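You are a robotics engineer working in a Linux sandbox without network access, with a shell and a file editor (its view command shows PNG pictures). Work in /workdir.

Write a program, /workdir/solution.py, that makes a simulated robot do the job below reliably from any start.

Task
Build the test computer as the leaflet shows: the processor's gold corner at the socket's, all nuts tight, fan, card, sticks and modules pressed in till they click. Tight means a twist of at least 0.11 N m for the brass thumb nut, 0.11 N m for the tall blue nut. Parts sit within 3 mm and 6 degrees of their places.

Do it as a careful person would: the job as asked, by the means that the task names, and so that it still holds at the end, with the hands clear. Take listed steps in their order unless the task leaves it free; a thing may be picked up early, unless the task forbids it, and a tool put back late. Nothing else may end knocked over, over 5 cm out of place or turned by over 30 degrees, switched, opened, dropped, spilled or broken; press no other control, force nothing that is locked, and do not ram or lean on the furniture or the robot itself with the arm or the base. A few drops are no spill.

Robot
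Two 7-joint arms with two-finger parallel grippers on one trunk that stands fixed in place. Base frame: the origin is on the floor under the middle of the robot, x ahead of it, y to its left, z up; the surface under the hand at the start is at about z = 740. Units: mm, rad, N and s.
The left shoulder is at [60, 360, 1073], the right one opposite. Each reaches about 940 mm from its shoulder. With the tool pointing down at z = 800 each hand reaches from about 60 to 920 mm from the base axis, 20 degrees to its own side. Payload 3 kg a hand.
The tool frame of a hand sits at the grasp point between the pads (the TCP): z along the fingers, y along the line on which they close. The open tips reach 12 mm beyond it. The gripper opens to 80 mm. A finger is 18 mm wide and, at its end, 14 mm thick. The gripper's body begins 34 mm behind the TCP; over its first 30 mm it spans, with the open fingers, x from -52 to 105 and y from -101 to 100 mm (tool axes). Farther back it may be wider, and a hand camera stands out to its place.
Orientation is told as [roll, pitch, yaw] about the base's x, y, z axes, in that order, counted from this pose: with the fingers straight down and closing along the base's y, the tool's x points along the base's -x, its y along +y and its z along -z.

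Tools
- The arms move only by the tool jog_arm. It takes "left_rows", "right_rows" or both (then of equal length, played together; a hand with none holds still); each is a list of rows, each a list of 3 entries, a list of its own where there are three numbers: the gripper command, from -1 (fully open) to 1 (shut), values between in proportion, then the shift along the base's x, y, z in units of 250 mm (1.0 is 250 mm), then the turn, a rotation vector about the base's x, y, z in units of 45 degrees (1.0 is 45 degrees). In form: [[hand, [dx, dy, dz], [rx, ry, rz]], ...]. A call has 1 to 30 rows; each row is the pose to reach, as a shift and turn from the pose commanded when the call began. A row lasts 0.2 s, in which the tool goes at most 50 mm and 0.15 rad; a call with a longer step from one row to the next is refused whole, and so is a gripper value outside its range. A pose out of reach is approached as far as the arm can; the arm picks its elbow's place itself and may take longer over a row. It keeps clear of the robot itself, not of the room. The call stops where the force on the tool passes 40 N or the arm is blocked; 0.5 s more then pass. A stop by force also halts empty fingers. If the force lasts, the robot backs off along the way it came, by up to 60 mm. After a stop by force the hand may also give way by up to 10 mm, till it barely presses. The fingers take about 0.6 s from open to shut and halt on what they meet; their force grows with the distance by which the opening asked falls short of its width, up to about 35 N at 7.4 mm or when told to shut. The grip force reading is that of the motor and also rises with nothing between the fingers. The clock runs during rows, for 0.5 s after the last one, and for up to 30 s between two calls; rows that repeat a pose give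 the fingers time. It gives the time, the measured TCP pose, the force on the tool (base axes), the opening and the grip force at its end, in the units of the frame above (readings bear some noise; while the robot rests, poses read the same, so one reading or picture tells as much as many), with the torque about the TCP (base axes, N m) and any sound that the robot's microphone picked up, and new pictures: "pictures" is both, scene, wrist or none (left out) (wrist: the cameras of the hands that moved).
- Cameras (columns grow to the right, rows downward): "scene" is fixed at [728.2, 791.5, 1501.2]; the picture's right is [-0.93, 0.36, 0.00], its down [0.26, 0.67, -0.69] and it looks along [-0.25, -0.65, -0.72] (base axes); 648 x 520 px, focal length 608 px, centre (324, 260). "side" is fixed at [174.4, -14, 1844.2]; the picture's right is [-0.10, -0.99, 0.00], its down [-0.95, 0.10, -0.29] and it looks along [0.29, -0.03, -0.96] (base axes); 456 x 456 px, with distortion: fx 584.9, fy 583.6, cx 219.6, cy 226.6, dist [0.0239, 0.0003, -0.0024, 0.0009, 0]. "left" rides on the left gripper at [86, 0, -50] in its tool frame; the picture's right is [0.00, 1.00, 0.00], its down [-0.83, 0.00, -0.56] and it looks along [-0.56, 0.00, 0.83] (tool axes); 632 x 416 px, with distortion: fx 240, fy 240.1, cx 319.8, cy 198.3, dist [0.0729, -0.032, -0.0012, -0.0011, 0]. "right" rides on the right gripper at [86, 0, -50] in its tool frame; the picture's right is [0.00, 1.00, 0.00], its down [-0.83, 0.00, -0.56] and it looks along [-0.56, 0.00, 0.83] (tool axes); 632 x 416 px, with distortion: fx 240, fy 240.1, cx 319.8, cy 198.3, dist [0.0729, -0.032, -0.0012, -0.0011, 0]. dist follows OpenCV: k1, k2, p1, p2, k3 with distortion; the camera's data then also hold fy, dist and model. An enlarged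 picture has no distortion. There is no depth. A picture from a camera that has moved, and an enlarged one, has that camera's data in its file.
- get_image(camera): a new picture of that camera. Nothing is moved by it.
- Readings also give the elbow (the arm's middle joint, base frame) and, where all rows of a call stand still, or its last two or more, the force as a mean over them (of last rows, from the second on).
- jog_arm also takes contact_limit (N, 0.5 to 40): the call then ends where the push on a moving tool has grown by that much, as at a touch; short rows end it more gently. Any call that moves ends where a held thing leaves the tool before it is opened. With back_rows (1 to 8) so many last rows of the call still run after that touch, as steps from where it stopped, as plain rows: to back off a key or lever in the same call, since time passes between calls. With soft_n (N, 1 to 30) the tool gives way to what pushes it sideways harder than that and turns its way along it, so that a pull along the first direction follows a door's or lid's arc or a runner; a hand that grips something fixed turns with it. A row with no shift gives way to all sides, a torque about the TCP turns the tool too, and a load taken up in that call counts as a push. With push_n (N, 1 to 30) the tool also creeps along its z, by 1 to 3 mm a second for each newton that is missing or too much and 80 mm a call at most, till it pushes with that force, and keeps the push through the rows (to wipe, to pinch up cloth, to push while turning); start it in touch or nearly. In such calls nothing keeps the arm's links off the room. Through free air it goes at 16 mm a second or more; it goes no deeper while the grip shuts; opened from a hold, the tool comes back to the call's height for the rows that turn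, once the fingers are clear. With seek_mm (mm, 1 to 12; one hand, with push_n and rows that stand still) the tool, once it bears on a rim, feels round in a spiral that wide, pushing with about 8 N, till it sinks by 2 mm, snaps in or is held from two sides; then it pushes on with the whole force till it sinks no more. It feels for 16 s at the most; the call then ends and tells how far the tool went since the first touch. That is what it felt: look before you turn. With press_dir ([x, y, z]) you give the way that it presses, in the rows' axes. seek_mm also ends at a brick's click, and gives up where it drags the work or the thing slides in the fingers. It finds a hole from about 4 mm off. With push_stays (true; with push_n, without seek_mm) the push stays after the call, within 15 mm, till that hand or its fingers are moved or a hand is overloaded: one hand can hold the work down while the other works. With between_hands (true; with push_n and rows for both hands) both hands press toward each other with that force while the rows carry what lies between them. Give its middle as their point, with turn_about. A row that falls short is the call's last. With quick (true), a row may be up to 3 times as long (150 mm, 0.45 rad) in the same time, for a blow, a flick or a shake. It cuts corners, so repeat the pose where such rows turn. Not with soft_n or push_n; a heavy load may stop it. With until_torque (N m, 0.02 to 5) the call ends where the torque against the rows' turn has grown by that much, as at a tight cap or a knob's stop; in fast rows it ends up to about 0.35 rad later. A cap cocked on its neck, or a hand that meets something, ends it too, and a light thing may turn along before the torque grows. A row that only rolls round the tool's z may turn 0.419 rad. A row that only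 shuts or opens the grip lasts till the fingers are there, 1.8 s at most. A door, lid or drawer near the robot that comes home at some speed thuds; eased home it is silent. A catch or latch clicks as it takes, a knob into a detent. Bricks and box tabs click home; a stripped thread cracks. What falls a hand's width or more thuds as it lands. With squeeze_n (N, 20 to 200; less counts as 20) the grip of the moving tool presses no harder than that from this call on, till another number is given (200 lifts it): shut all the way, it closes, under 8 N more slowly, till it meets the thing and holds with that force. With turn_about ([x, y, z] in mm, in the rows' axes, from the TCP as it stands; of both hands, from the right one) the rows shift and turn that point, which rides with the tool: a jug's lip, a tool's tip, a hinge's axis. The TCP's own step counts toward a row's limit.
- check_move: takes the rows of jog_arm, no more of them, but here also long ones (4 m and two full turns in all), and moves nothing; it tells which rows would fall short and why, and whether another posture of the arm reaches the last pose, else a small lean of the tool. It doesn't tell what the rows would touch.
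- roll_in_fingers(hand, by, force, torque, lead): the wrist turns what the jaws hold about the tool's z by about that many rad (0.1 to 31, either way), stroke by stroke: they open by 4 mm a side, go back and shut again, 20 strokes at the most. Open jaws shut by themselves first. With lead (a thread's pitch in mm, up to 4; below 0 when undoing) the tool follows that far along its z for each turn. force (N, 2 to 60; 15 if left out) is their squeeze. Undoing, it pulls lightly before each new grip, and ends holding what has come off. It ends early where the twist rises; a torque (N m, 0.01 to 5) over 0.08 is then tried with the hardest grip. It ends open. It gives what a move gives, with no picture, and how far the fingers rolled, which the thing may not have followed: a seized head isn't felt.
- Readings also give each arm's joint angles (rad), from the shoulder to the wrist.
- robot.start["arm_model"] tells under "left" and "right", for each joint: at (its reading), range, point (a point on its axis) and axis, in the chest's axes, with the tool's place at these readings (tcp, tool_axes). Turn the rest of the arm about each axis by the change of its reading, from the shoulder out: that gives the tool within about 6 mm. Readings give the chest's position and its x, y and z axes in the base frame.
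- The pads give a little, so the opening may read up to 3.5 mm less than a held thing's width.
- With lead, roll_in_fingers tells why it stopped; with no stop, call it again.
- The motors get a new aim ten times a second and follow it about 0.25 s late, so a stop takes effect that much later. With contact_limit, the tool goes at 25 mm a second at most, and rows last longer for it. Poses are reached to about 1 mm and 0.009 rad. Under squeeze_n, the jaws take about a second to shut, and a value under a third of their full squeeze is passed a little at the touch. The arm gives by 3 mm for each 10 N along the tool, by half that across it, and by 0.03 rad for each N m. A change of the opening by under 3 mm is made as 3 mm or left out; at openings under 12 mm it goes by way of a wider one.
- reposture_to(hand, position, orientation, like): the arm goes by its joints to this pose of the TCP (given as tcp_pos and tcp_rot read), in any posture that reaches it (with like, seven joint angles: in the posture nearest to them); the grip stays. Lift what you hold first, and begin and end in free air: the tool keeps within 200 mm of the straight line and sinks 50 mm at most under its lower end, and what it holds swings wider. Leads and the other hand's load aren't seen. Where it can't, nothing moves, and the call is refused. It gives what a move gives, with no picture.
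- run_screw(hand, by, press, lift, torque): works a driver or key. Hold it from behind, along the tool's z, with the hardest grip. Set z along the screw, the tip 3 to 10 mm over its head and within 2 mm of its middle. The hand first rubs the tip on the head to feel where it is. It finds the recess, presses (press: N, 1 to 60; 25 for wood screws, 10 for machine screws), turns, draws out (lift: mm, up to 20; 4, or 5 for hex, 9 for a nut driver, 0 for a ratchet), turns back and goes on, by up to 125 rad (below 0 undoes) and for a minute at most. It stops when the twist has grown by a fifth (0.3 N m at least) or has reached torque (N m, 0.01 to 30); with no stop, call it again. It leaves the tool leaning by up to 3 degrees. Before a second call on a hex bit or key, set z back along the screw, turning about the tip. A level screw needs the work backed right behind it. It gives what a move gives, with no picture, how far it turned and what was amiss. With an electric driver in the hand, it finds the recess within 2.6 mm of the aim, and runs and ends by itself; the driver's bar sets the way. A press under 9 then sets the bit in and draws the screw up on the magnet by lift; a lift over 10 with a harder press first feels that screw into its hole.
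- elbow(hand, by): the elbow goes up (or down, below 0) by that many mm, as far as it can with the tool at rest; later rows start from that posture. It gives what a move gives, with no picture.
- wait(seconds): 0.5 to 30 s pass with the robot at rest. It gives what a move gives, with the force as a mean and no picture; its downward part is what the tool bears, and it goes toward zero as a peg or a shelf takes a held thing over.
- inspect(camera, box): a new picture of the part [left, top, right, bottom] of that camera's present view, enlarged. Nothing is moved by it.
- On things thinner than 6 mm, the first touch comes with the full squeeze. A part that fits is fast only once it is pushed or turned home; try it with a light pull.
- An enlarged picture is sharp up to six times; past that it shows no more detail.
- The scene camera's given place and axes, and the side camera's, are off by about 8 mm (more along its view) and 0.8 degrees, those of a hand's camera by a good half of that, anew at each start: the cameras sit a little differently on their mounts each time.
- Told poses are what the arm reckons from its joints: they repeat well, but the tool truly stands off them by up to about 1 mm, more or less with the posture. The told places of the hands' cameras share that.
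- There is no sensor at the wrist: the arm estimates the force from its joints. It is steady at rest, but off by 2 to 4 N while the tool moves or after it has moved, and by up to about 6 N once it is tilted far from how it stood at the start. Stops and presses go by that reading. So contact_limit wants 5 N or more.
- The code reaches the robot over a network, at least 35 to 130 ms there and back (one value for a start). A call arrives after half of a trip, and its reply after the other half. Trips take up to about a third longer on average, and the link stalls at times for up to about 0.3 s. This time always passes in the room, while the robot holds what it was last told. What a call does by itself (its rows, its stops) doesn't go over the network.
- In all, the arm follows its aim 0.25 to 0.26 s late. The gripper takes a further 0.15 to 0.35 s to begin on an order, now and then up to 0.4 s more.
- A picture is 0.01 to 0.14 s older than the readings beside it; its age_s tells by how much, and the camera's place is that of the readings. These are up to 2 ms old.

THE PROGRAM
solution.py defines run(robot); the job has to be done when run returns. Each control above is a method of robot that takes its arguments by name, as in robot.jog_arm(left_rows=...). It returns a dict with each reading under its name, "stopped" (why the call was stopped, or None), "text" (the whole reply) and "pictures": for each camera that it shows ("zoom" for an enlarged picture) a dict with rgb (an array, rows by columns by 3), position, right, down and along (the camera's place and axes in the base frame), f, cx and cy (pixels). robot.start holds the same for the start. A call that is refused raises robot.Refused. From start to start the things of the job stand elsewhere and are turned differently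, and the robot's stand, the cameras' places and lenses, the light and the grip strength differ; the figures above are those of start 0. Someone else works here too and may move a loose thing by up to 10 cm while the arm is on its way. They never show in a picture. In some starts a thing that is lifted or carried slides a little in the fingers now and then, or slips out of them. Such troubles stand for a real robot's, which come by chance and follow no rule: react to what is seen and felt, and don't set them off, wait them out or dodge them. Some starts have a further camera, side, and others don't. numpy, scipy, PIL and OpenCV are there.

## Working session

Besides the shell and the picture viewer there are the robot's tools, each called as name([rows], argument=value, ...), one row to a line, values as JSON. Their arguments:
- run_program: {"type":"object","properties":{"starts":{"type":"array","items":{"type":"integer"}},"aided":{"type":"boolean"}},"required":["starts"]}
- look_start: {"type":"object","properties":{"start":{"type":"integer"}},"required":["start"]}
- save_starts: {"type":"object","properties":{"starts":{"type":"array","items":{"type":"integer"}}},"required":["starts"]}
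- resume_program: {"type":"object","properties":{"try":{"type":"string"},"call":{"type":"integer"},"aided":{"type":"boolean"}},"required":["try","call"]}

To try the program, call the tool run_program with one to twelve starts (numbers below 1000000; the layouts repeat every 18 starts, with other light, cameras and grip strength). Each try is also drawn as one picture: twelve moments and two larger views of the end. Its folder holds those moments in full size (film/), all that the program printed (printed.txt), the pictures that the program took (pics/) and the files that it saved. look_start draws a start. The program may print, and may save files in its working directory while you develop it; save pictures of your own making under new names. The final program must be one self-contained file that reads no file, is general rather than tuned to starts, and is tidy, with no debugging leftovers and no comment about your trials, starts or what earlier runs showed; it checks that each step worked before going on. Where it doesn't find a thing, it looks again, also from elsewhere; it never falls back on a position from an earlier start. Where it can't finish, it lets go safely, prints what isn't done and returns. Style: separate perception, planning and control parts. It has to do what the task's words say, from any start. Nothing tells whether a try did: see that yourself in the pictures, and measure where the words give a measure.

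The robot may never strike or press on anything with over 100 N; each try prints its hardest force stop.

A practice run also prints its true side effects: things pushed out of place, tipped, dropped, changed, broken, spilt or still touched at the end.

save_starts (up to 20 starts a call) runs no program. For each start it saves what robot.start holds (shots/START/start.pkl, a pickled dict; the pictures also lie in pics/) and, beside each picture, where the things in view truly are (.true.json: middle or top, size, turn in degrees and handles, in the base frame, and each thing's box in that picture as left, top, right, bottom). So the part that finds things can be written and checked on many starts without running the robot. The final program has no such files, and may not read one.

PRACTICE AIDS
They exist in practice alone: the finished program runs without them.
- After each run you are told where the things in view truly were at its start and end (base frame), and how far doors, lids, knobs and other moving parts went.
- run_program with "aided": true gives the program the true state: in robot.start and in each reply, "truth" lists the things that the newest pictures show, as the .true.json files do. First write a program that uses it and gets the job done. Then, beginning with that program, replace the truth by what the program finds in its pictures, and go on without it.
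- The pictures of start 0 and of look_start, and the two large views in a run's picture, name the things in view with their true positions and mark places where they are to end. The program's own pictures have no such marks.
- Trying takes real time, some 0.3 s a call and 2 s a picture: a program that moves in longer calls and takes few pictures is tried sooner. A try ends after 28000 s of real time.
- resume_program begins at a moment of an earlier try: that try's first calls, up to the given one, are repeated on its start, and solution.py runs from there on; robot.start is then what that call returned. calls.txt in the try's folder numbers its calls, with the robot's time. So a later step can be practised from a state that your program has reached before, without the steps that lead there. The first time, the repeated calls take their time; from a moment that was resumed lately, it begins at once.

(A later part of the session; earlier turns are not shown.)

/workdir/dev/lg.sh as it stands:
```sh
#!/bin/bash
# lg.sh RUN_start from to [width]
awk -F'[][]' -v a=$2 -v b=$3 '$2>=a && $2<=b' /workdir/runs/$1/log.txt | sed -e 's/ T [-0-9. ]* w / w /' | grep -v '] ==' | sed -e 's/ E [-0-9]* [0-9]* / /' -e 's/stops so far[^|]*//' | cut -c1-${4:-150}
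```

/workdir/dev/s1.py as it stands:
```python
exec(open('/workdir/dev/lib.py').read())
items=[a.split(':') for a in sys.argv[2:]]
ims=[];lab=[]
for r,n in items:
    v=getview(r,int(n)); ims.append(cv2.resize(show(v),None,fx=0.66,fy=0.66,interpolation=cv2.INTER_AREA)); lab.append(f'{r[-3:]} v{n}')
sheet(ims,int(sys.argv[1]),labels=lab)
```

run_program(starts=[227,228,229,230,231,232,233,234,235,236,237,238])

```text
start 227: the program ran to its end; ended at 1479 s after 791 calls; force stops 1, the hardest at 40 N; side effects: none; picture: runs/038_start227/film.png
truly, at the start (base frame, mm): small mainboard middle [537.0, 365.0, 772.0], turned 129.0 degrees; orange board spacer middle [492.0, 453.0, 747.0], turned 11.0 degrees; orange board spacer middle [713.0, 328.0, 747.0], turned 4.0 degrees; orange board spacer middle [440.0, 237.0, 747.0], turned -129.0 degrees; small processor middle [522.0, -161.0, 757.0], turned -92.0 degrees; heat sink middle [473.0, -421.0, 755.0], turned 8.0 degrees; brass thumb nut middle [480.0, 211.0, 747.0], turned 128.0 degrees; brass thumb nut middle [400.0, 48.0, 747.0], turned -63.0 degrees; brass thumb nut middle [455.0, 85.0, 747.0], turned 59.0 degrees; brass thumb nut middle [389.0, -2.0, 747.0], turned 168.0 degrees; tall blue nut middle [447.0, 31.0, 755.0], turned -85.0 degrees; tall blue nut middle [390.0, -49.0, 749.0], turned -151.0 degrees; white sink fan middle [492.0, -238.0, 752.0], turned -109.0 degrees; blue memory stick middle [667.0, -285.0, 762.0], turned -90.0 degrees; blue memory stick middle [625.0, -285.0, 762.0], turned -90.0 degrees; green network card middle [625.0, -152.0, 776.0], turned -90.0 degrees
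truly, at the end (base frame, mm): small mainboard middle [576.0, 29.0, 797.0], turned -91.0 degrees; orange board spacer middle [500.0, 126.0, 775.0], turned 7.0 degrees; orange board spacer middle [498.0, -66.0, 775.0], turned -50.0 degrees; orange board spacer middle [650.0, -68.0, 775.0], turned 48.0 degrees; orange board spacer middle [652.0, 125.0, 775.0], turned -40.0 degrees; small processor middle [575.0, 12.0, 790.0], turned -91.0 degrees; heat sink middle [576.0, 11.0, 808.0], turned 89.0 degrees; brass thumb nut middle [652.0, 124.0, 791.0], turned 118.0 degrees; brass thumb nut middle [500.0, 126.0, 791.0], turned -116.0 degrees; brass thumb nut middle [498.0, -66.0, 791.0], turned -39.0 degrees; brass thumb nut middle [650.0, -68.0, 791.0], turned 152.0 degrees; tall blue nut middle [575.0, -39.0, 817.0], turned -89.0 degrees; tall blue nut middle [576.0, 61.0, 817.0], turned -49.0 degrees; white sink fan middle [576.0, 11.0, 827.0], turned -90.0 degrees; blue memory stick middle [622.0, 11.0, 803.0], turned -91.0 degrees; blue memory stick middle [530.0, 12.0, 803.0], turned -91.0 degrees
Trouble: the fingers did not get the brass nut.
Trouble: the right hand did not arrive: stopped in row 4 (right hand): the force on the tool passed its limit at 40 N (the readings are from after the stop); the commanded pose is now the measured one.
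The computer is built.

start 228: the program ran to its end; ended at 1693 s after 846 calls; force stops 0; side effects: none; picture: runs/038_start228/film.png
truly, at the start (base frame, mm): small mainboard middle [619.0, 321.0, 772.0], turned 77.0 degrees; orange board spacer middle [482.0, 307.0, 747.0], turned 35.0 degrees; orange board spacer middle [536.0, 162.0, 747.0], turned -15.0 degrees; small processor middle [623.0, -210.0, 757.0], turned -90.0 degrees; heat sink middle [508.0, -360.0, 755.0], turned -79.0 degrees; brass thumb nut middle [499.0, 139.0, 747.0], turned 99.0 degrees; brass thumb nut middle [606.0, 152.0, 747.0], turned -164.0 degrees; brass thumb nut middle [504.0, 4.0, 747.0], turned -166.0 degrees; brass thumb nut middle [506.0, 63.0, 747.0], turned 50.0 degrees; tall blue nut middle [556.0, -30.0, 749.0], turned 75.0 degrees; tall blue nut middle [530.0, -157.0, 749.0], turned -57.0 degrees; white sink fan middle [623.0, -296.0, 752.0], turned -95.0 degrees; blue memory stick middle [767.0, -335.0, 762.0], turned -90.0 degrees; blue memory stick middle [725.0, -335.0, 762.0], turned -90.0 degrees; green network card middle [725.0, -202.0, 776.0], turned -90.0 degrees; yellow power module middle [673.0, -370.0, 764.0], turned -90.0 degrees
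truly, at the end (base frame, mm): small mainboard middle [676.0, -23.0, 797.0], turned -90.0 degrees; orange board spacer middle [599.0, 73.0, 775.0], turned 176.0 degrees; orange board spacer middle [751.0, -119.0, 775.0], turned -174.0 degrees; orange board spacer middle [751.0, 73.0, 775.0], turned 75.0 degrees; orange board spacer middle [599.0, -119.0, 775.0], turned -54.0 degrees; small processor middle [676.0, -41.0, 790.0], turned -90.0 degrees; heat sink middle [676.0, -42.0, 808.0], turned -90.0 degrees; brass thumb nut middle [600.0, -119.0, 791.0], turned 55.0 degrees; brass thumb nut middle [751.0, 73.0, 791.0], turned -178.0 degrees; brass thumb nut middle [599.0, 73.0, 791.0], turned 123.0 degrees; brass thumb nut middle [752.0, -119.0, 791.0], turned -58.0 degrees; tall blue nut middle [676.0, 9.0, 817.0], turned 50.0 degrees; tall blue nut middle [676.0, -91.0, 817.0], turned -95.0 degrees; white sink fan middle [676.0, -42.0, 827.0], turned 0.0 degrees; blue memory stick middle [722.0, -41.0, 803.0], turned -90.0 degrees; blue memory stick middle [630.0, -41.0, 803.0], turned -90.0 degrees
Trouble: the spacer does not go in.
Trouble: the spacer does not go in.
Trouble: the spacer is not where it was.
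The computer is built.

start 229: the program ran to its end; ended at 1604 s after 783 calls; force stops 0; side effects: none; picture: runs/038_start229/film.png
truly, at the start (base frame, mm): small mainboard middle [541.0, 238.0, 769.0], turned -176.0 degrees; orange board spacer middle [467.0, 395.0, 747.0], turned -27.0 degrees; orange board spacer middle [421.0, 15.0, 747.0], turned -25.0 degrees; orange board spacer middle [632.0, 146.0, 747.0], turned 59.0 degrees; orange board spacer middle [485.0, 132.0, 747.0], turned 85.0 degrees; small processor middle [573.0, -210.0, 757.0], turned -90.0 degrees; heat sink middle [466.0, -242.0, 755.0], turned 73.0 degrees; brass thumb nut middle [509.0, 67.0, 747.0], turned -8.0 degrees; brass thumb nut middle [465.0, 60.0, 747.0], turned -41.0 degrees; brass thumb nut middle [504.0, -18.0, 747.0], turned -91.0 degrees; brass thumb nut middle [489.0, -131.0, 747.0], turned -132.0 degrees; tall blue nut middle [456.0, -76.0, 749.0], turned 110.0 degrees; tall blue nut middle [443.0, -134.0, 749.0], turned 1.0 degrees; white sink fan middle [564.0, -337.0, 752.0], turned 106.0 degrees; blue memory stick middle [717.0, -335.0, 762.0], turned -90.0 degrees; blue memory stick middle [675.0, -335.0, 762.0], turned -90.0 degrees
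truly, at the end (base frame, mm): small mainboard middle [622.0, -21.0, 797.0], turned -91.0 degrees; orange board spacer middle [547.0, 76.0, 775.0], turned -117.0 degrees; orange board spacer middle [699.0, 75.0, 775.0], turned 65.0 degrees; orange board spacer middle [546.0, -117.0, 775.0], turned 63.0 degrees; orange board spacer middle [698.0, -118.0, 775.0], turned -5.0 degrees; small processor middle [622.0, -39.0, 790.0], turned -91.0 degrees; heat sink middle [622.0, -40.0, 808.0], turned 89.0 degrees; brass thumb nut middle [700.0, 75.0, 791.0], turned -63.0 degrees; brass thumb nut middle [698.0, -117.0, 791.0], turned -135.0 degrees; brass thumb nut middle [546.0, -116.0, 791.0], turned 140.0 degrees; brass thumb nut middle [548.0, 76.0, 791.0], turned -99.0 degrees; tall blue nut middle [622.0, -89.0, 817.0], turned 57.0 degrees; tall blue nut middle [623.0, 11.0, 817.0], turned 31.0 degrees; white sink fan middle [622.0, -40.0, 827.0], turned 89.0 degrees; blue memory stick middle [576.0, -38.0, 803.0], turned -91.0 degrees; blue memory stick middle [668.0, -39.0, 803.0], turned -91.0 degrees
Trouble: the fan slipped out of the fingers.
Trouble: the yellow module slipped out of the fingers.
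The computer is built.

start 230: the program ran to its end; ended at 1563 s after 770 calls; force stops 0; side effects: none; picture: runs/038_start230/film.png
truly, at the start (base frame, mm): small mainboard middle [745.0, 339.0, 770.0], turned 86.0 degrees; orange board spacer middle [615.0, 377.0, 747.0], turned -92.0 degrees; orange board spacer middle [592.0, 342.0, 747.0], turned -109.0 degrees; orange board spacer middle [540.0, 183.0, 747.0], turned 52.0 degrees; orange board spacer middle [576.0, 407.0, 747.0], turned 39.0 degrees; small processor middle [673.0, -210.0, 757.0], turned -90.0 degrees; heat sink middle [564.0, -420.0, 755.0], turned 9.0 degrees; brass thumb nut middle [557.0, 25.0, 747.0], turned -159.0 degrees; brass thumb nut middle [601.0, 66.0, 747.0], turned -155.0 degrees; brass thumb nut middle [600.0, -4.0, 747.0], turned -127.0 degrees; brass thumb nut middle [539.0, -70.0, 747.0], turned 134.0 degrees; tall blue nut middle [601.0, -60.0, 749.0], turned 175.0 degrees; tall blue nut middle [585.0, -193.0, 749.0], turned 107.0 degrees; white sink fan middle [675.0, -305.0, 752.0], turned -84.0 degrees; blue memory stick middle [817.0, -335.0, 762.0], turned -90.0 degrees; blue memory stick middle [775.0, -335.0, 762.0], turned -90.0 degrees
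truly, at the end (base frame, mm): small mainboard middle [724.0, -20.0, 797.0], turned -91.0 degrees; orange board spacer middle [646.0, -115.0, 775.0], turned -138.0 degrees; orange board spacer middle [649.0, 77.0, 775.0], turned 175.0 degrees; orange board spacer middle [797.0, -118.0, 775.0], turned -24.0 degrees; orange board spacer middle [802.0, 75.0, 775.0], turned -142.0 degrees; small processor middle [724.0, -38.0, 790.0], turned -91.0 degrees; heat sink middle [723.0, -39.0, 808.0], turned 89.0 degrees; brass thumb nut middle [650.0, 77.0, 791.0], turned -159.0 degrees; brass thumb nut middle [798.0, -118.0, 791.0], turned -139.0 degrees; brass thumb nut middle [646.0, -115.0, 791.0], turned -66.0 degrees; brass thumb nut middle [802.0, 74.0, 791.0], turned -170.0 degrees; tall blue nut middle [723.0, -88.0, 817.0], turned -108.0 degrees; tall blue nut middle [725.0, 12.0, 817.0], turned 108.0 degrees; white sink fan middle [723.0, -39.0, 827.0], turned -2.0 degrees; blue memory stick middle [678.0, -37.0, 803.0], turned -91.0 degrees; blue memory stick middle [770.0, -39.0, 803.0], turned -91.0 degrees
The computer is built.

start 231: the program ran to its end; ended at 1454 s after 765 calls; force stops 0; side effects: none; picture: runs/038_start231/film.png
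truly, at the start (base frame, mm): small mainboard middle [536.0, 302.0, 768.0], turned -101.0 degrees; orange board spacer middle [552.0, 213.0, 747.0], turned -83.0 degrees; orange board spacer middle [752.0, 157.0, 747.0], turned 110.0 degrees; orange board spacer middle [705.0, 130.0, 747.0], turned 149.0 degrees; small processor middle [623.0, -210.0, 757.0], turned -90.0 degrees; heat sink middle [510.0, -349.0, 755.0], turned 92.0 degrees; brass thumb nut middle [558.0, -40.0, 747.0], turned 71.0 degrees; brass thumb nut middle [631.0, 136.0, 747.0], turned 21.0 degrees; brass thumb nut middle [492.0, 57.0, 747.0], turned 66.0 degrees; brass thumb nut middle [510.0, 1.0, 747.0], turned 180.0 degrees; tall blue nut middle [555.0, 29.0, 755.0], turned -61.0 degrees; tall blue nut middle [498.0, -76.0, 749.0], turned -1.0 degrees; white sink fan middle [604.0, -310.0, 752.0], turned 51.0 degrees; blue memory stick middle [767.0, -335.0, 762.0], turned -90.0 degrees; blue memory stick middle [725.0, -335.0, 762.0], turned -90.0 degrees; green network card middle [725.0, -202.0, 776.0], turned -90.0 degrees
truly, at the end (base frame, mm): small mainboard middle [671.0, -20.0, 797.0], turned -91.0 degrees; orange board spacer middle [595.0, -116.0, 775.0], turned 18.0 degrees; orange board spacer middle [597.0, 76.0, 775.0], turned -113.0 degrees; orange board spacer middle [747.0, -118.0, 775.0], turned 155.0 degrees; orange board spacer middle [749.0, 75.0, 775.0], turned -151.0 degrees; small processor middle [671.0, -39.0, 790.0], turned -91.0 degrees; heat sink middle [671.0, -39.0, 808.0], turned 89.0 degrees; brass thumb nut middle [595.0, -116.0, 791.0], turned 104.0 degrees; brass thumb nut middle [749.0, 74.0, 791.0], turned -8.0 degrees; brass thumb nut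 middle [747.0, -118.0, 791.0], turned -9.0 degrees; brass thumb nut middle [597.0, 76.0, 791.0], turned -149.0 degrees; tall blue nut middle [672.0, 12.0, 817.0], turned -44.0 degrees; tall blue nut middle [671.0, -88.0, 817.0], turned -102.0 degrees; white sink fan middle [671.0, -39.0, 827.0], turned 89.0 degrees; blue memory stick middle [625.0, -38.0, 803.0], turned -91.0 degrees; blue memory stick middle [717.0, -39.0, 803.0], turned -91.0 degrees
Trouble: the heat sink is not where it was.
The computer is built.

start 232: the program ran to its end; ended at 1660 s after 803 calls; force stops 0; side effects: none; picture: runs/038_start232/film.png
truly, at the start (base frame, mm): small mainboard middle [540.0, 478.0, 765.0], turned -44.0 degrees; orange board spacer middle [447.0, 398.0, 747.0], turned 107.0 degrees; orange board spacer middle [417.0, 127.0, 747.0], turned -61.0 degrees; orange board spacer middle [680.0, 253.0, 747.0], turned 24.0 degrees; orange board spacer middle [560.0, 178.0, 747.0], turned -10.0 degrees; small processor middle [523.0, -160.0, 757.0], turned -90.0 degrees; heat sink middle [444.0, -196.0, 755.0], turned -84.0 degrees; brass thumb nut middle [502.0, 179.0, 747.0], turned -34.0 degrees; brass thumb nut middle [456.0, 76.0, 747.0], turned -94.0 degrees; brass thumb nut middle [398.0, 39.0, 747.0], turned -110.0 degrees; brass thumb nut middle [407.0, -15.0, 747.0], turned -102.0 degrees; tall blue nut middle [392.0, -78.0, 749.0], turned 131.0 degrees; tall blue nut middle [456.0, -86.0, 749.0], turned 151.0 degrees; white sink fan middle [525.0, -264.0, 752.0], turned -95.0 degrees; blue memory stick middle [667.0, -285.0, 762.0], turned -90.0 degrees; blue memory stick middle [625.0, -285.0, 762.0], turned -90.0 degrees
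truly, at the end (base frame, mm): small mainboard middle [575.0, 32.0, 797.0], turned -90.0 degrees; orange board spacer middle [499.0, -64.0, 775.0], turned 35.0 degrees; orange board spacer middle [650.0, -63.0, 775.0], turned 179.0 degrees; orange board spacer middle [650.0, 129.0, 775.0], turned 100.0 degrees; orange board spacer middle [498.0, 127.0, 775.0], turned -75.0 degrees; small processor middle [575.0, 15.0, 790.0], turned -90.0 degrees; heat sink middle [575.0, 14.0, 808.0], turned -90.0 degrees; brass thumb nut middle [499.0, -65.0, 791.0], turned -72.0 degrees; brass thumb nut middle [498.0, 127.0, 791.0], turned -166.0 degrees; brass thumb nut middle [650.0, 128.0, 791.0], turned -124.0 degrees; brass thumb nut middle [651.0, -64.0, 791.0], turned -114.0 degrees; tall blue nut middle [575.0, -36.0, 817.0], turned -107.0 degrees; tall blue nut middle [574.0, 64.0, 817.0], turned 42.0 degrees; white sink fan middle [575.0, 14.0, 827.0], turned 1.0 degrees; blue memory stick middle [621.0, 14.0, 803.0], turned -90.0 degrees; blue memory stick middle [529.0, 14.0, 803.0], turned -90.0 degrees
Trouble: the spacer is not where it was.
The computer is built.

start 233: the program ran to its end; ended at 1744 s after 854 calls; force stops 0; side effects: none; picture: runs/038_start233/film.png
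truly, at the start (base frame, mm): small mainboard middle [617.0, 428.0, 768.0], turned 145.0 degrees; orange board spacer middle [642.0, 190.0, 747.0], turned -166.0 degrees; orange board spacer middle [476.0, 325.0, 747.0], turned 133.0 degrees; orange board spacer middle [552.0, 347.0, 747.0], turned 119.0 degrees; orange board spacer middle [559.0, 169.0, 747.0], turned -64.0 degrees; small processor middle [623.0, -160.0, 757.0], turned -90.0 degrees; heat sink middle [521.0, -254.0, 755.0], turned 100.0 degrees; brass thumb nut middle [499.0, 208.0, 747.0], turned 101.0 degrees; brass thumb nut middle [490.0, 87.0, 747.0], turned 169.0 degrees; brass thumb nut middle [495.0, -54.0, 747.0], turned -23.0 degrees; brass thumb nut middle [554.0, 93.0, 747.0], turned -55.0 degrees; tall blue nut middle [547.0, -29.0, 749.0], turned 113.0 degrees; tall blue nut middle [496.0, -149.0, 749.0], turned -131.0 degrees; white sink fan middle [612.0, -265.0, 752.0], turned -87.0 degrees; blue memory stick middle [767.0, -285.0, 762.0], turned -90.0 degrees; blue memory stick middle [725.0, -285.0, 762.0], turned -90.0 degrees
truly, at the end (base frame, mm): small mainboard middle [675.0, 31.0, 797.0], turned -91.0 degrees; orange board spacer middle [752.0, 126.0, 775.0], turned -152.0 degrees; orange board spacer middle [597.0, -65.0, 775.0], turned 86.0 degrees; orange board spacer middle [599.0, 128.0, 775.0], turned 158.0 degrees; orange board spacer middle [749.0, -66.0, 775.0], turned -124.0 degrees; small processor middle [674.0, 13.0, 790.0], turned -91.0 degrees; heat sink middle [675.0, 12.0, 808.0], turned 89.0 degrees; brass thumb nut middle [597.0, -65.0, 791.0], turned 30.0 degrees; brass thumb nut middle [749.0, -66.0, 791.0], turned 71.0 degrees; brass thumb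 nut middle [751.0, 126.0, 791.0], turned 14.0 degrees; brass thumb nut middle [599.0, 127.0, 791.0], turned -107.0 degrees; tall blue nut middle [675.0, 63.0, 817.0], turned 45.0 degrees; tall blue nut middle [674.0, -37.0, 817.0], turned -57.0 degrees; white sink fan middle [675.0, 12.0, 827.0], turned 0.0 degrees; blue memory stick middle [628.0, 14.0, 803.0], turned -91.0 degrees; blue memory stick middle [720.0, 12.0, 803.0], turned -91.0 degrees
Trouble: the spacer is not where it was.
Trouble: the spacer slipped out of the fingers.
Trouble: no brass nut is to be seen.
Trouble: the brass nut slipped out of the fingers.
Trouble: the brass nut slipped out of the fingers.
The computer is built.

start 234: the program ran to its end; ended at 1933 s after 1018 calls; force stops 1, the hardest at 42 N; side effects: none; picture: runs/038_start234/film.png
truly, at the start (base frame, mm): small mainboard middle [594.0, 414.0, 769.0], turned 40.0 degrees; orange board spacer middle [519.0, 255.0, 747.0], turned 14.0 degrees; orange board spacer middle [687.0, 189.0, 747.0], turned -91.0 degrees; orange board spacer middle [483.0, 198.0, 747.0], turned 45.0 degrees; small processor middle [573.0, -160.0, 757.0], turned -90.0 degrees; heat sink middle [474.0, -277.0, 755.0], turned -102.0 degrees; brass thumb nut middle [549.0, 182.0, 747.0], turned 173.0 degrees; brass thumb nut middle [439.0, 43.0, 747.0], turned -76.0 degrees; brass thumb nut middle [458.0, 104.0, 747.0], turned 125.0 degrees; brass thumb nut middle [499.0, 10.0, 747.0], turned 23.0 degrees; tall blue nut middle [430.0, -81.0, 749.0], turned -16.0 degrees; tall blue nut middle [448.0, -34.0, 749.0], turned -148.0 degrees; white sink fan middle [564.0, -283.0, 752.0], turned 117.0 degrees; blue memory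 stick middle [717.0, -285.0, 762.0], turned -90.0 degrees; blue memory stick middle [675.0, -285.0, 762.0], turned -90.0 degrees; green network card middle [675.0, -152.0, 776.0], turned -90.0 degrees
truly, at the end (base frame, mm): small mainboard middle [648.0, 7.0, 797.0], turned -89.0 degrees; orange board spacer middle [573.0, -90.0, 775.0], turned 112.0 degrees; orange board spacer middle [725.0, -90.0, 775.0], turned -62.0 degrees; orange board spacer middle [724.0, 103.0, 775.0], turned 92.0 degrees; small processor middle [649.0, -11.0, 790.0], turned -89.0 degrees; heat sink middle [649.0, -11.0, 808.0], turned -90.0 degrees; brass thumb nut middle [723.0, 102.0, 791.0], turned -172.0 degrees; brass thumb nut middle [725.0, -90.0, 791.0], turned -151.0 degrees; brass thumb nut middle [573.0, -91.0, 791.0], turned 36.0 degrees; brass thumb nut middle [571.0, 101.0, 791.0], turned -102.0 degrees; tall blue nut middle [649.0, -61.0, 817.0], turned -72.0 degrees; tall blue nut middle [648.0, 39.0, 817.0], turned 31.0 degrees; white sink fan middle [649.0, -11.0, 827.0], turned -179.0 degrees; blue memory stick middle [603.0, -12.0, 803.0], turned -89.0 degrees; blue memory stick middle [695.0, -11.0, 803.0], turned -89.0 degrees; green network card middle [648.0, 80.0, 817.0], turned -90.0 degrees
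Trouble: the spacer slipped out of the fingers.
Trouble: the processor slipped out of the fingers.
Trouble: the processor slipped out of the fingers.
Trouble: the build is not where it was.
The computer is built.

start 235: the program ran to its end; ended at 1507 s after 786 calls; force stops 0; side effects: none; picture: runs/038_start235/film.png
truly, at the start (base frame, mm): small mainboard middle [542.0, 294.0, 772.0], turned 114.0 degrees; orange board spacer middle [570.0, 160.0, 747.0], turned 84.0 degrees; orange board spacer middle [439.0, 121.0, 747.0], turned 81.0 degrees; small processor middle [573.0, -210.0, 757.0], turned -90.0 degrees; heat sink middle [548.0, -500.0, 755.0], turned 69.0 degrees; brass thumb nut middle [447.0, 271.0, 747.0], turned 149.0 degrees; brass thumb nut middle [469.0, 164.0, 747.0], turned -169.0 degrees; brass thumb nut middle [464.0, 20.0, 747.0], turned 5.0 degrees; brass thumb nut middle [506.0, 41.0, 747.0], turned -32.0 degrees; tall blue nut middle [466.0, -64.0, 755.0], turned -110.0 degrees; tall blue nut middle [462.0, -150.0, 749.0], turned 85.0 degrees; white sink fan middle [572.0, -297.0, 752.0], turned -81.0 degrees; blue memory stick middle [717.0, -335.0, 762.0], turned -90.0 degrees; blue memory stick middle [675.0, -335.0, 762.0], turned -90.0 degrees; green network card middle [675.0, -202.0, 776.0], turned -90.0 degrees; yellow power module middle [623.0, -370.0, 764.0], turned -90.0 degrees
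truly, at the end (base frame, mm): small mainboard middle [620.0, -17.0, 797.0], turned -92.0 degrees; orange board spacer middle [700.0, 77.0, 775.0], turned 166.0 degrees; orange board spacer middle [541.0, -111.0, 775.0], turned 124.0 degrees; orange board spacer middle [693.0, -116.0, 775.0], turned -10.0 degrees; small processor middle [619.0, -35.0, 790.0], turned -92.0 degrees; heat sink middle [620.0, -35.0, 808.0], turned -92.0 degrees; brass thumb nut middle [542.0, -111.0, 791.0], turned 53.0 degrees; brass thumb nut middle [547.0, 81.0, 791.0], turned 156.0 degrees; brass thumb nut middle [699.0, 77.0, 791.0], turned -56.0 degrees; brass thumb nut middle [694.0, -115.0, 791.0], turned -3.0 degrees; tall blue nut middle [621.0, 15.0, 817.0], turned -124.0 degrees; tall blue nut middle [618.0, -84.0, 817.0], turned 30.0 degrees; white sink fan middle [620.0, -35.0, 827.0], turned -2.0 degrees; blue memory stick middle [573.0, -33.0, 803.0], turned -92.0 degrees; blue memory stick middle [665.0, -36.0, 803.0], turned -92.0 degrees; green network card middle [623.0, 57.0, 817.0], turned -92.0 degrees
Trouble: the spacer is not where it was.
The computer is built.

start 236: the program ran to its end; ended at 1863 s after 915 calls; force stops 0; side effects: none; picture: runs/038_start236/film.png
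truly, at the start (base frame, mm): small mainboard middle [699.0, 326.0, 770.0], turned -81.0 degrees; orange board spacer middle [495.0, 168.0, 747.0], turned -155.0 degrees; orange board spacer middle [468.0, 384.0, 747.0], turned 166.0 degrees; orange board spacer middle [430.0, 31.0, 747.0], turned 138.0 degrees; orange board spacer middle [515.0, 222.0, 747.0], turned -162.0 degrees; small processor middle [574.0, -211.0, 757.0], turned -85.0 degrees; heat sink middle [464.0, -296.0, 755.0], turned 179.0 degrees; brass thumb nut middle [559.0, 161.0, 747.0], turned -106.0 degrees; brass thumb nut middle [485.0, 51.0, 747.0], turned -118.0 degrees; brass thumb nut middle [428.0, -22.0, 747.0], turned -108.0 degrees; brass thumb nut middle [484.0, 102.0, 747.0], turned -95.0 degrees; tall blue nut middle [499.0, -122.0, 749.0], turned -102.0 degrees; tall blue nut middle [482.0, -179.0, 749.0], turned 131.0 degrees; white sink fan middle [571.0, -314.0, 752.0], turned -86.0 degrees; blue memory stick middle [717.0, -335.0, 762.0], turned -90.0 degrees; blue memory stick middle [675.0, -335.0, 762.0], turned -90.0 degrees
truly, at the end (base frame, mm): small mainboard middle [625.0, -23.0, 797.0], turned -90.0 degrees; orange board spacer middle [701.0, -119.0, 775.0], turned 145.0 degrees; orange board spacer middle [548.0, 73.0, 775.0], turned 90.0 degrees; orange board spacer middle [549.0, -120.0, 775.0], turned -98.0 degrees; orange board spacer middle [700.0, 73.0, 775.0], turned 123.0 degrees; small processor middle [625.0, -41.0, 790.0], turned -90.0 degrees; heat sink middle [626.0, -42.0, 808.0], turned -90.0 degrees; brass thumb nut middle [700.0, 73.0, 791.0], turned -112.0 degrees; brass thumb nut middle [548.0, 72.0, 791.0], turned 145.0 degrees;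 brass thumb nut middle [549.0, -120.0, 791.0], turned -163.0 degrees; brass thumb nut middle [701.0, -119.0, 791.0], turned 168.0 degrees; tall blue nut middle [625.0, -91.0, 817.0], turned 30.0 degrees; tall blue nut middle [625.0, 9.0, 817.0], turned -82.0 degrees; white sink fan middle [626.0, -42.0, 827.0], turned 0.0 degrees; blue memory stick middle [579.0, -41.0, 803.0], turned -90.0 degrees; blue memory stick middle [671.0, -41.0, 803.0], turned -90.0 degrees
Trouble: the spacer does not go in.
Trouble: the spacer is not in its place.
The computer is built.

start 237: the program ran to its end; ended at 1744 s after 876 calls; force stops 0; side effects: none; picture: runs/038_start237/film.png
truly, at the start (base frame, mm): small mainboard middle [484.0, 242.0, 771.0], turned -10.0 degrees; orange board spacer middle [677.0, 195.0, 747.0], turned 171.0 degrees; orange board spacer middle [553.0, 365.0, 747.0], turned -87.0 degrees; orange board spacer middle [407.0, 341.0, 747.0], turned -119.0 degrees; small processor middle [523.0, -210.0, 757.0], turned -90.0 degrees; heat sink middle [417.0, -283.0, 755.0], turned -41.0 degrees; brass thumb nut middle [443.0, 108.0, 747.0], turned -78.0 degrees; brass thumb nut middle [457.0, 69.0, 747.0], turned -96.0 degrees; brass thumb nut middle [409.0, 60.0, 747.0], turned -56.0 degrees; brass thumb nut middle [455.0, -9.0, 747.0], turned 113.0 degrees; tall blue nut middle [448.0, -56.0, 755.0], turned -68.0 degrees; tall blue nut middle [422.0, -146.0, 749.0], turned 171.0 degrees; white sink fan middle [520.0, -300.0, 752.0], turned -90.0 degrees; blue memory stick middle [667.0, -335.0, 762.0], turned -90.0 degrees; blue memory stick middle [625.0, -335.0, 762.0], turned -90.0 degrees; green network card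 middle [625.0, -202.0, 776.0], turned -90.0 degrees
truly, at the end (base frame, mm): small mainboard middle [574.0, -19.0, 797.0], turned -91.0 degrees; orange board spacer middle [651.0, 76.0, 775.0], turned 169.0 degrees; orange board spacer middle [648.0, -117.0, 775.0], turned -133.0 degrees; orange board spacer middle [495.0, -114.0, 775.0], turned 165.0 degrees; small processor middle [573.0, -37.0, 790.0], turned -91.0 degrees; heat sink middle [573.0, -38.0, 808.0], turned 88.0 degrees; brass thumb nut middle [648.0, -116.0, 791.0], turned -178.0 degrees; brass thumb nut middle [499.0, 78.0, 791.0], turned -44.0 degrees; brass thumb nut middle [651.0, 76.0, 791.0], turned -101.0 degrees; brass thumb nut middle [496.0, -114.0, 791.0], turned 119.0 degrees; tall blue nut middle [574.0, 13.0, 817.0], turned -151.0 degrees; tall blue nut middle [572.0, -87.0, 817.0], turned -31.0 degrees; white sink fan middle [573.0, -38.0, 827.0], turned -2.0 degrees; blue memory stick middle [527.0, -36.0, 803.0], turned -91.0 degrees; blue memory stick middle [619.0, -38.0, 803.0], turned -91.0 degrees; green network card middle [574.0, 55.0, 818.0], turned -91.0 degrees
Trouble: the brass nut is not where it was.
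Trouble: the memory stick does not go in.
Trouble: the fingers did not get the memory stick.
Trouble: the memory stick slipped out of the fingers.
The computer is built.

start 238: the program ran to its end; ended at 2218 s after 1155 calls; force stops 0; side effects: none; picture: runs/038_start238/film.png
truly, at the start (base frame, mm): small mainboard middle [658.0, 381.0, 772.0], turned 160.0 degrees; orange board spacer middle [674.0, 184.0, 747.0], turned 101.0 degrees; orange board spacer middle [560.0, 169.0, 747.0], turned 20.0 degrees; orange board spacer middle [482.0, 265.0, 747.0], turned -75.0 degrees; orange board spacer middle [807.0, 385.0, 747.0], turned -117.0 degrees; small processor middle [623.0, -160.0, 757.0], turned -90.0 degrees; heat sink middle [513.0, -330.0, 755.0], turned 109.0 degrees; brass thumb nut middle [601.0, 200.0, 747.0], turned -174.0 degrees; brass thumb nut middle [511.0, 39.0, 747.0], turned -104.0 degrees; brass thumb nut middle [499.0, 175.0, 747.0], turned -56.0 degrees; brass thumb nut middle [560.0, 98.0, 747.0], turned -101.0 degrees; tall blue nut middle [466.0, 41.0, 749.0], turned 121.0 degrees; tall blue nut middle [524.0, -103.0, 749.0], turned -9.0 degrees; white sink fan middle [622.0, -226.0, 752.0], turned -98.0 degrees; blue memory stick middle [767.0, -285.0, 762.0], turned -90.0 degrees; blue memory stick middle [725.0, -285.0, 762.0], turned -90.0 degrees
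truly, at the end (base frame, mm): small mainboard middle [674.0, 31.0, 797.0], turned -90.0 degrees; orange board spacer middle [750.0, 127.0, 775.0], turned 176.0 degrees; orange board spacer middle [597.0, -64.0, 775.0], turned -69.0 degrees; orange board spacer middle [599.0, 128.0, 775.0], turned -95.0 degrees; orange board spacer middle [750.0, -65.0, 775.0], turned -133.0 degrees; small processor middle [674.0, 14.0, 790.0], turned -90.0 degrees; heat sink middle [674.0, 13.0, 808.0], turned 90.0 degrees; brass thumb nut middle [750.0, 127.0, 791.0], turned 155.0 degrees; brass thumb nut middle [750.0, -65.0, 791.0], turned 115.0 degrees; brass thumb nut middle [598.0, 127.0, 791.0], turned -85.0 degrees; brass thumb nut middle [598.0, -65.0, 791.0], turned 126.0 degrees; tall blue nut middle [674.0, -37.0, 817.0], turned 63.0 degrees; tall blue nut middle [674.0, 63.0, 817.0], turned 29.0 degrees; white sink fan middle [674.0, 13.0, 827.0], turned 0.0 degrees; blue memory stick middle [628.0, 14.0, 803.0], turned -90.0 degrees; blue memory stick middle [720.0, 13.0, 803.0], turned -90.0 degrees
Trouble: the brass nut slipped out of the fingers.
Trouble: the network card slipped out of the fingers.
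Trouble: the network card is not in its place.
Trouble: no network card is to be seen.
Trouble: no network card is to be seen.
Trouble: no network card is to be seen.
Trouble: no network card is to be seen.
Trouble: no network card is to be seen.
Trouble: no network card is to be seen.
Trouble: no network card is to be seen.
Trouble: no network card is to be seen.
Trouble: no network card is to be seen.
Trouble: no network card is to be seen.
Stopped: the network card does not get to its place.
Not done: network card, red module, purple module, yellow module
```

```bash
cd /workdir; grep -n "TROUBLE\|TRANSFER network" runs/038_start238/log.txt | cut -c1-170 | head -8; n=$(grep "TRANSFER network" runs/038_start238/log.txt | head -1 | sed 's/\].*//;s/\[//'); dev/lg.sh 038_start238 $n $((n+135)) 150 | grep -v " id v[0-9]* [^n]"
```

```text
154:[185] TROUBLE the brass nut slipped out of the fingers
580:[644] TRANSFER network card right 2.3 (726,-153,795 y0 p-4) -> (675,105,839 y-0 p-4) PLACE [ 0. 0. 50.]
590:[655] TROUBLE the network card slipped out of the fingers
601:[669] TRANSFER network card right 34.1 (729,-197,770 y89 p7) -> (528,-188,761 y-240 p-6) ASIDE [ 0. 14.2 46. ]
618:[685] TRANSFER network card right 10.1 (486,-198,754 y30 p-12) -> (675,105,839 y-180 p-16) PLACE HANDOVER [-40.6 7.3 35.6]
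668:[741] TROUBLE the network card is not in its place
694:[791] TROUBLE no network card is to be seen
709:[818] TROUBLE no network card is to be seen
[644] seated v187 memory stick 0.65 [-0. -0.1 -0.9 0.2 0.5 0.4]
[644] TRANSFER network card right 2.3 (726,-153,795 y0 p-4) -> (675,105,839 y-0 p-4) PLACE [ 0. 0. 50.]
[645] r  7r g38  > 726.2 -153.6 860.6 | 0.3 -4.0 -0.2 | F -1 -0 1 w 37.1 
[647] again v188 network card True 0.52 d [-0.9 0. 0. ] [ 0. 0. -0.5]
[648] r  3r g22  > 724.5 -153.0 821.4 | 0.3 -4.1 -0.2 | F -1 0 0 w 21.8 
[649] r  8r g22 contact=10 > 725.2 -153.8 795.2 | 0.3 -4.1 -0.2 | F -1 0 1 w 21.8 
[650] r  3r g0  > 724.8 -150.5 795.4 | 0.4 -4.1 -0.3 | F -1 4 1 w 13.7 
[652] sight v189 network card 0.65 [-0.9 0. 1. -0.2 0.1 0. ]
[653] r  4r g0  > 724.8 -153.2 811.0 | 0.0 -4.1 -0.5 | F -1 0 0 w 13.7 
[654] r  13r g0  > 724.8 -153.0 899.0 | 0.0 -4.3 -0.6 | F -2 -0 1 w 0.0 row 3: the held thing left the tool
[655] r  3r g22  > 725.1 -153.2 899.0 | 0.0 -4.1 -0.6 | F -1 1 1 w 21.8 
[655] TROUBLE the network card slipped out of the fingers
[656] r  4r g80  > 729.1 -152.9 930.3 | -0.1 21.9 -0.1 | F -1 1 -0 w 80.0 
[659] id v191 network card 0.58 [ 731. -155.2 752. ] yaw -30 tilt 90
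[661] r  12r g80  > 723.4 -160.3 892.0 | 0.1 6.1 -75.2 | F -1 0 1 w 80.0 
[664] r  11r g80  > 703.6 -187.1 891.3 | 0.2 6.0 0.1 | F -0 0 -0 w 80.0 
[667] r  11r g80  > 724.2 -212.0 891.7 | -0.2 5.9 75.3 | F -1 -1 1 w 80.0 
[669] askew v195 network card 0.72 [ 731.1 -155.8 746.1 77.1 -2.3 -0.2]
[669] resolve network card True ASKEW [ 730.1 -186.1 753.1] tilt 77 true []
[669] TRANSFER network card right 34.1 (729,-197,770 y89 p7) -> (528,-188,761 y-240 p-6) ASIDE [ 0. 14.2 46. ]
[670] r  2r g56  > 729.7 -198.0 835.6 | -1.3 7.0 88.5 | F 0 1 1 w 56.2 
[671] r  3r g40  > 728.7 -197.0 796.1 | -1.6 6.9 88.4 | F -1 -0 1 w 40.2 
[672] r  8r g40 contact=10 > 729.5 -196.8 770.5 | -1.6 6.9 88.4 | F -1 0 2 w 40.2 
[673] r  3r g0  > 729.5 -196.8 770.4 | -1.6 6.9 88.4 | F -1 0 1 w 30.8 
[675] sight v196 network card 0.59 [-0.6 0.2 -0.3 0.1 -2.1 0.1]
[676] r  4r g0  > 729.0 -196.9 786.1 | -1.6 6.9 88.4 | F -1 1 -1 w 30.8 
[677] r  12r g0  > 527.2 -187.7 790.6 | 0.1 -5.9 119.8 | F -1 -0 0 w 30.8 
[679] sight v197 network card 0.72 [ 0.5 -0.2 -0.4 -0.2 0.3 -0.1]
[680] r  2r g0  > 527.4 -187.4 771.7 | 0.1 -5.9 119.8 | F -1 0 0 w 30.8 
[681] r  5r g0 contact=6 > 526.7 -187.1 761.0 | 0.1 -5.9 119.7 | F -1 -0 0 w 30.8 row 5: TOUCH
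[681] height network card -0.6 xy [-0.4 0.1]
[681] height network card -0.6 xy [-0.4 0.1]
[682] r  3r g40  > 526.7 -187.1 761.0 | 0.1 -5.9 119.8 | F -1 0 0 w 39.8 
[683] r  6r g40  > 526.8 -186.9 826.4 | 0.1 -5.9 119.8 | F -0 1 1 w 39.8 
[685] again v198 network card True 0.48 d [-0.3 0.7 0. ] [ 0. -0. 0.1]
[685] TRANSFER network card right 10.1 (486,-198,754 y30 p-12) -> (675,105,839 y-180 p-16) PLACE HANDOVER [-40.6 7.3 35.6]
[686] r  13r g77  > 486.3 -198.8 819.8 | -0.3 -11.7 29.7 | F -1 -0 0 w 76.8 
[687] r  3r g61  > 486.3 -198.2 780.7 | -0.1 -12.2 29.8 | F -1 -0 0 w 60.8 
[688] r  8r g61 contact=10 > 486.5 -198.1 754.5 | -0.1 -12.2 29.8 | F -0 2 1 w 60.8 
[689] r  3r g0  > 486.4 -198.1 754.4 | -0.1 -12.2 29.8 | F -1 2 1 w 52.3 
[691] sight v199 network card 0.57 [-0. -0.2 0.1 -0.2 -0. 0.3]
[692] r  4r g0  > 487.0 -197.5 770.1 | -0.1 -12.2 29.8 | F 0 1 0 w 52.3 
[693] r  23r g0  > 498.4 -190.9 1034.2 | -45.7 -11.4 169.3 | F -2 2 2 w 52.3 
[694] l  7r g32  > 464.6 358.0 1041.1 | -46.0 -8.2 -7.8 | F 3 -2 2 w 32.4 
[696] sight v200 network card 0.59 [-0.4 0.1 0.1 0.2 -0. 0.3]
[697] r  8r g0  > 497.6 70.1 986.3 | -45.6 -11.2 169.3 | F -2 0 2 w 52.3 
[698] l  7r g32  > 465.8 131.1 1023.7 | -45.9 -8.1 -7.8 | F 1 -2 3 w 32.4 
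[699] l  10r g32 contact=10 > 464.6 97.8 993.0 | -45.9 -8.1 -7.9 | F 1 -1 3 w 32.4 
[700] l  3r g0  > 464.6 98.1 992.8 | -45.8 -8.5 -7.8 | F 2 1 4 w 13.7 
[701] r  3r g61  > 497.9 69.2 985.5 | -45.7 -11.2 169.3 | F -2 1 3 w 61.2 
[702] r  12r g61  > 498.2 -191.1 1034.4 | -45.7 -11.2 169.3 | F -2 -0 2 w 61.2 
[703] l  7r g0  > 465.0 359.1 1041.5 | -46.0 -8.4 -8.2 | F 0 -3 1 w 13.7 
[705] sight v201 network card 0.53 [ 3.2 0.3 -2. 0.3 4.1 -0.2]
[706] r  9r g61  > 600.4 -160.1 1009.7 | 0.1 -0.1 124.1 | F -1 0 -0 w 61.2 
[707] r reposture_to  positio=[600.0, -160.0, 1010.0] orienta=[0.0, 0.0, 0.0] like=[0.35470705247853485, 0.1461933295448439, 3.254427534939129e-05, 2.
[708] r  7r g61  > 620.2 -359.7 1040.1 | 0.5 -0.3 0.2 | F -1 1 0 w 61.2 
[709] l  26r g0  > 675.3 105.0 875.5 | 0.1 -15.8 179.7 | F 0 1 2 w 13.7 
[711] sight v202 network card 0.57 [-10.1 -0.2 4.7 -0.5 -4. 0.1]
[711] slid 7.4
[712] l  1r g0  > 677.3 105.3 874.8 | -0.1 -11.9 -180.0 | F 1 0 1 w 13.7 
[714] sight v203 network card 0.74 [ 7. 0. -2.9 0.2 -0.1 0.1]
[716] build v205 True 0.71 [675. 31.75 782.56 0.04 0.09 -0.14] d [0.99 0.3 ]
[717] l  3r g0  > 678.6 105.9 849.2 | -0.1 -12.0 180.0 | F 1 -3 1 w 13.7 
[718] l  6r g0 contact=6 > 679.2 105.5 841.3 | -0.1 -12.0 180.0 | F -0 -1 0 w 13.7 row 5: TOUCH
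[718] height network card 6.3 xy [ 0.2 -0.2]
[719] l  2r g0 push_n=30 seek_mm=3 > 672.9 104.0 840.0 | -1.7 -10.7 -179.0 | F 2 -3 9 w 13.7 the left went: [-5.9, -1.8, -1.4]
[719] height network card 5.0 xy [-5.1 -0.3]
[720] l  3r g22  > 672.8 104.0 839.9 | -1.7 -10.7 -179.0 | F 1 -2 3 w 21.4 
[721] l  7r g22  > 671.7 104.2 900.1 | -1.7 -11.2 -178.5 | F 2 -2 -0 w 21.4 
[722] l  1r g22  > 672.4 104.6 905.1 | -1.7 -10.7 -179.0 | F 2 -2 -0 w 21.4 
[724] seated v206 network card 0.45 [-1.1 -0.6 0.9 2. 0.3 0.7]
[725] l  13r g0  > 675.6 106.0 905.5 | -0.4 -0.1 -90.0 | F 2 -2 2 w 0.0 
[728] build v208 True 0.75 [674.29 32.65 782.57 0.04 0.09 -0.14] d [-0.71 0.9 ]
[729] l  3r g0  > 674.7 106.4 874.9 | -0.1 0.0 -90.3 | F 1 -1 2 w 0.0 
[730] l  6r g0 contact=6 > 674.7 106.3 867.0 | 0.0 0.0 -90.3 | F 2 -0 6 w 0.0 row 5: TOUCH
[731] l  8r g0 push_n=30 > 675.2 106.2 864.8 | 1.2 -0.5 -90.4 | F -4 1 31 w 0.0 
[732] l  4r g0  > 674.6 106.6 870.5 | -0.1 0.0 -90.3 | F 2 -1 2 w 0.0 
[733] l  5r g0 contact=6 > 674.7 105.9 866.2 | 0.0 0.0 -89.8 | F 3 -1 2 w 0.0 row 4: TOUCH
[734] l  8r g0 push_n=30 > 676.6 106.2 863.0 | 1.3 -0.5 -89.8 | F 4 1 29 w 0.0 
[735] l  4r g0  > 674.7 106.9 869.8 | -0.1 0.0 -89.8 | F 2 -2 1 w 0.0 
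[736] l  7r g40  > 674.6 106.5 935.1 | -0.1 0.0 -89.8 | F 2 1 1 w 40.2 
[738] seated v209 network card 0.25 [-0.6 -0.3 1.1 -1.9 -2.5 0.4]
[740] build v211 True 0.77 [674.32 32.46 782.56 0.04 0.09 -0.1 ] d [ 0.02 -0.19]
[741] seated v212 network card 0.23 [-1. 0.6 0.9 2.2 0.6 -0.6]
[741] TROUBLE the network card is not in its place
[742] l  14r g80  > 677.5 104.7 969.4 | -0.1 21.9 -0.2 | F 1 -3 3 w 80.0 
[746] l  11r g80  > 675.3 101.0 969.9 | -0.1 21.9 -70.1 | F 1 -2 1 w 80.0 
[749] id v216 network card 0.39 [668.9 101.6 784.4] yaw -2 tilt 0
[751] l  21r g80  > 675.2 108.3 970.1 | 0.0 22.3 70.2 | F 0 -1 3 w 80.0 
[755] l  22r g80  > 670.1 128.5 932.6 | 0.2 6.2 -75.3 | F 1 -2 1 w 80.0 
[758] l  11r g80  > 650.0 103.7 932.7 | -0.1 5.9 0.2 | F 4 0 1 w 80.0 
[761] l  10r g80  > 619.9 478.5 1040.1 | 0.1 0.3 -0.2 | F 1 -2 1 w 80.0 
[762] r  12r g80  > 669.6 77.5 932.1 | 0.3 6.0 75.1 | F -2 1 0 w 80.0 
[764] askew v222 network card 0.31 [ 687.7 104.3 815.4 -132.2 -2.7 119. ]
[764] resolve network card False flat [671.6 102.8 815.5] tilt 0 true []
[765] r  20r g80  > 645.3 -243.2 945.1 | 0.4 22.0 -59.8 | F -1 0 1 w 80.0 
[768] r  10r g80  > 620.5 -360.1 1039.3 | 0.2 0.0 0.0 | F -1 0 0 w 80.0 
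[769] l  12r g80  > 645.2 16.9 945.2 | 0.2 22.1 -59.9 | F 2 -0 0 w 80.0 
[772] l  6r g80  > 624.6 246.6 945.1 | 0.2 22.0 -60.0 | F 1 -1 1 w 80.0 
[775] id v226 network card 0.31 [675. 28. 791.4] yaw -11 tilt 90
[776] l  7r g80  > 625.1 494.8 944.9 | 0.1 22.0 -60.0 | F 2 -2 0 w 80.0 
[779] l  5r g80  > 814.2 506.0 944.9 | 0.1 21.7 -90.0 | F 1 -3 1 w 80.0 
```

View /workdir/runs/038_start238/film.png

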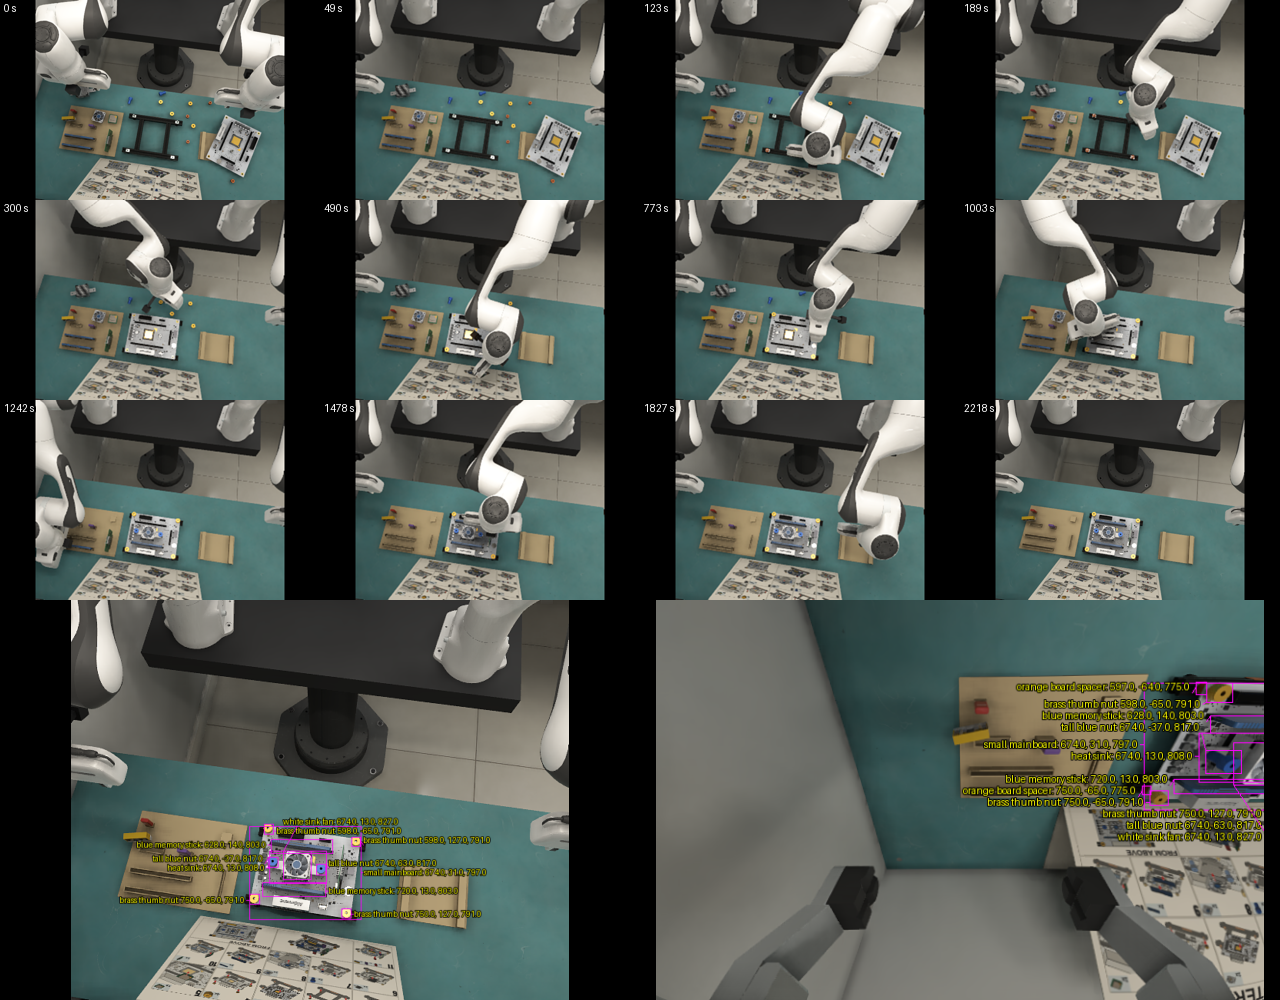

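```bash
cd /workdir; r=038_start238; python3 dev/s1.py 3 $r:203 $r:206 $r:209 $r:212 $r:213 $r:216 $r:220 $r:221 $r:222
```

```text
(no output)
```

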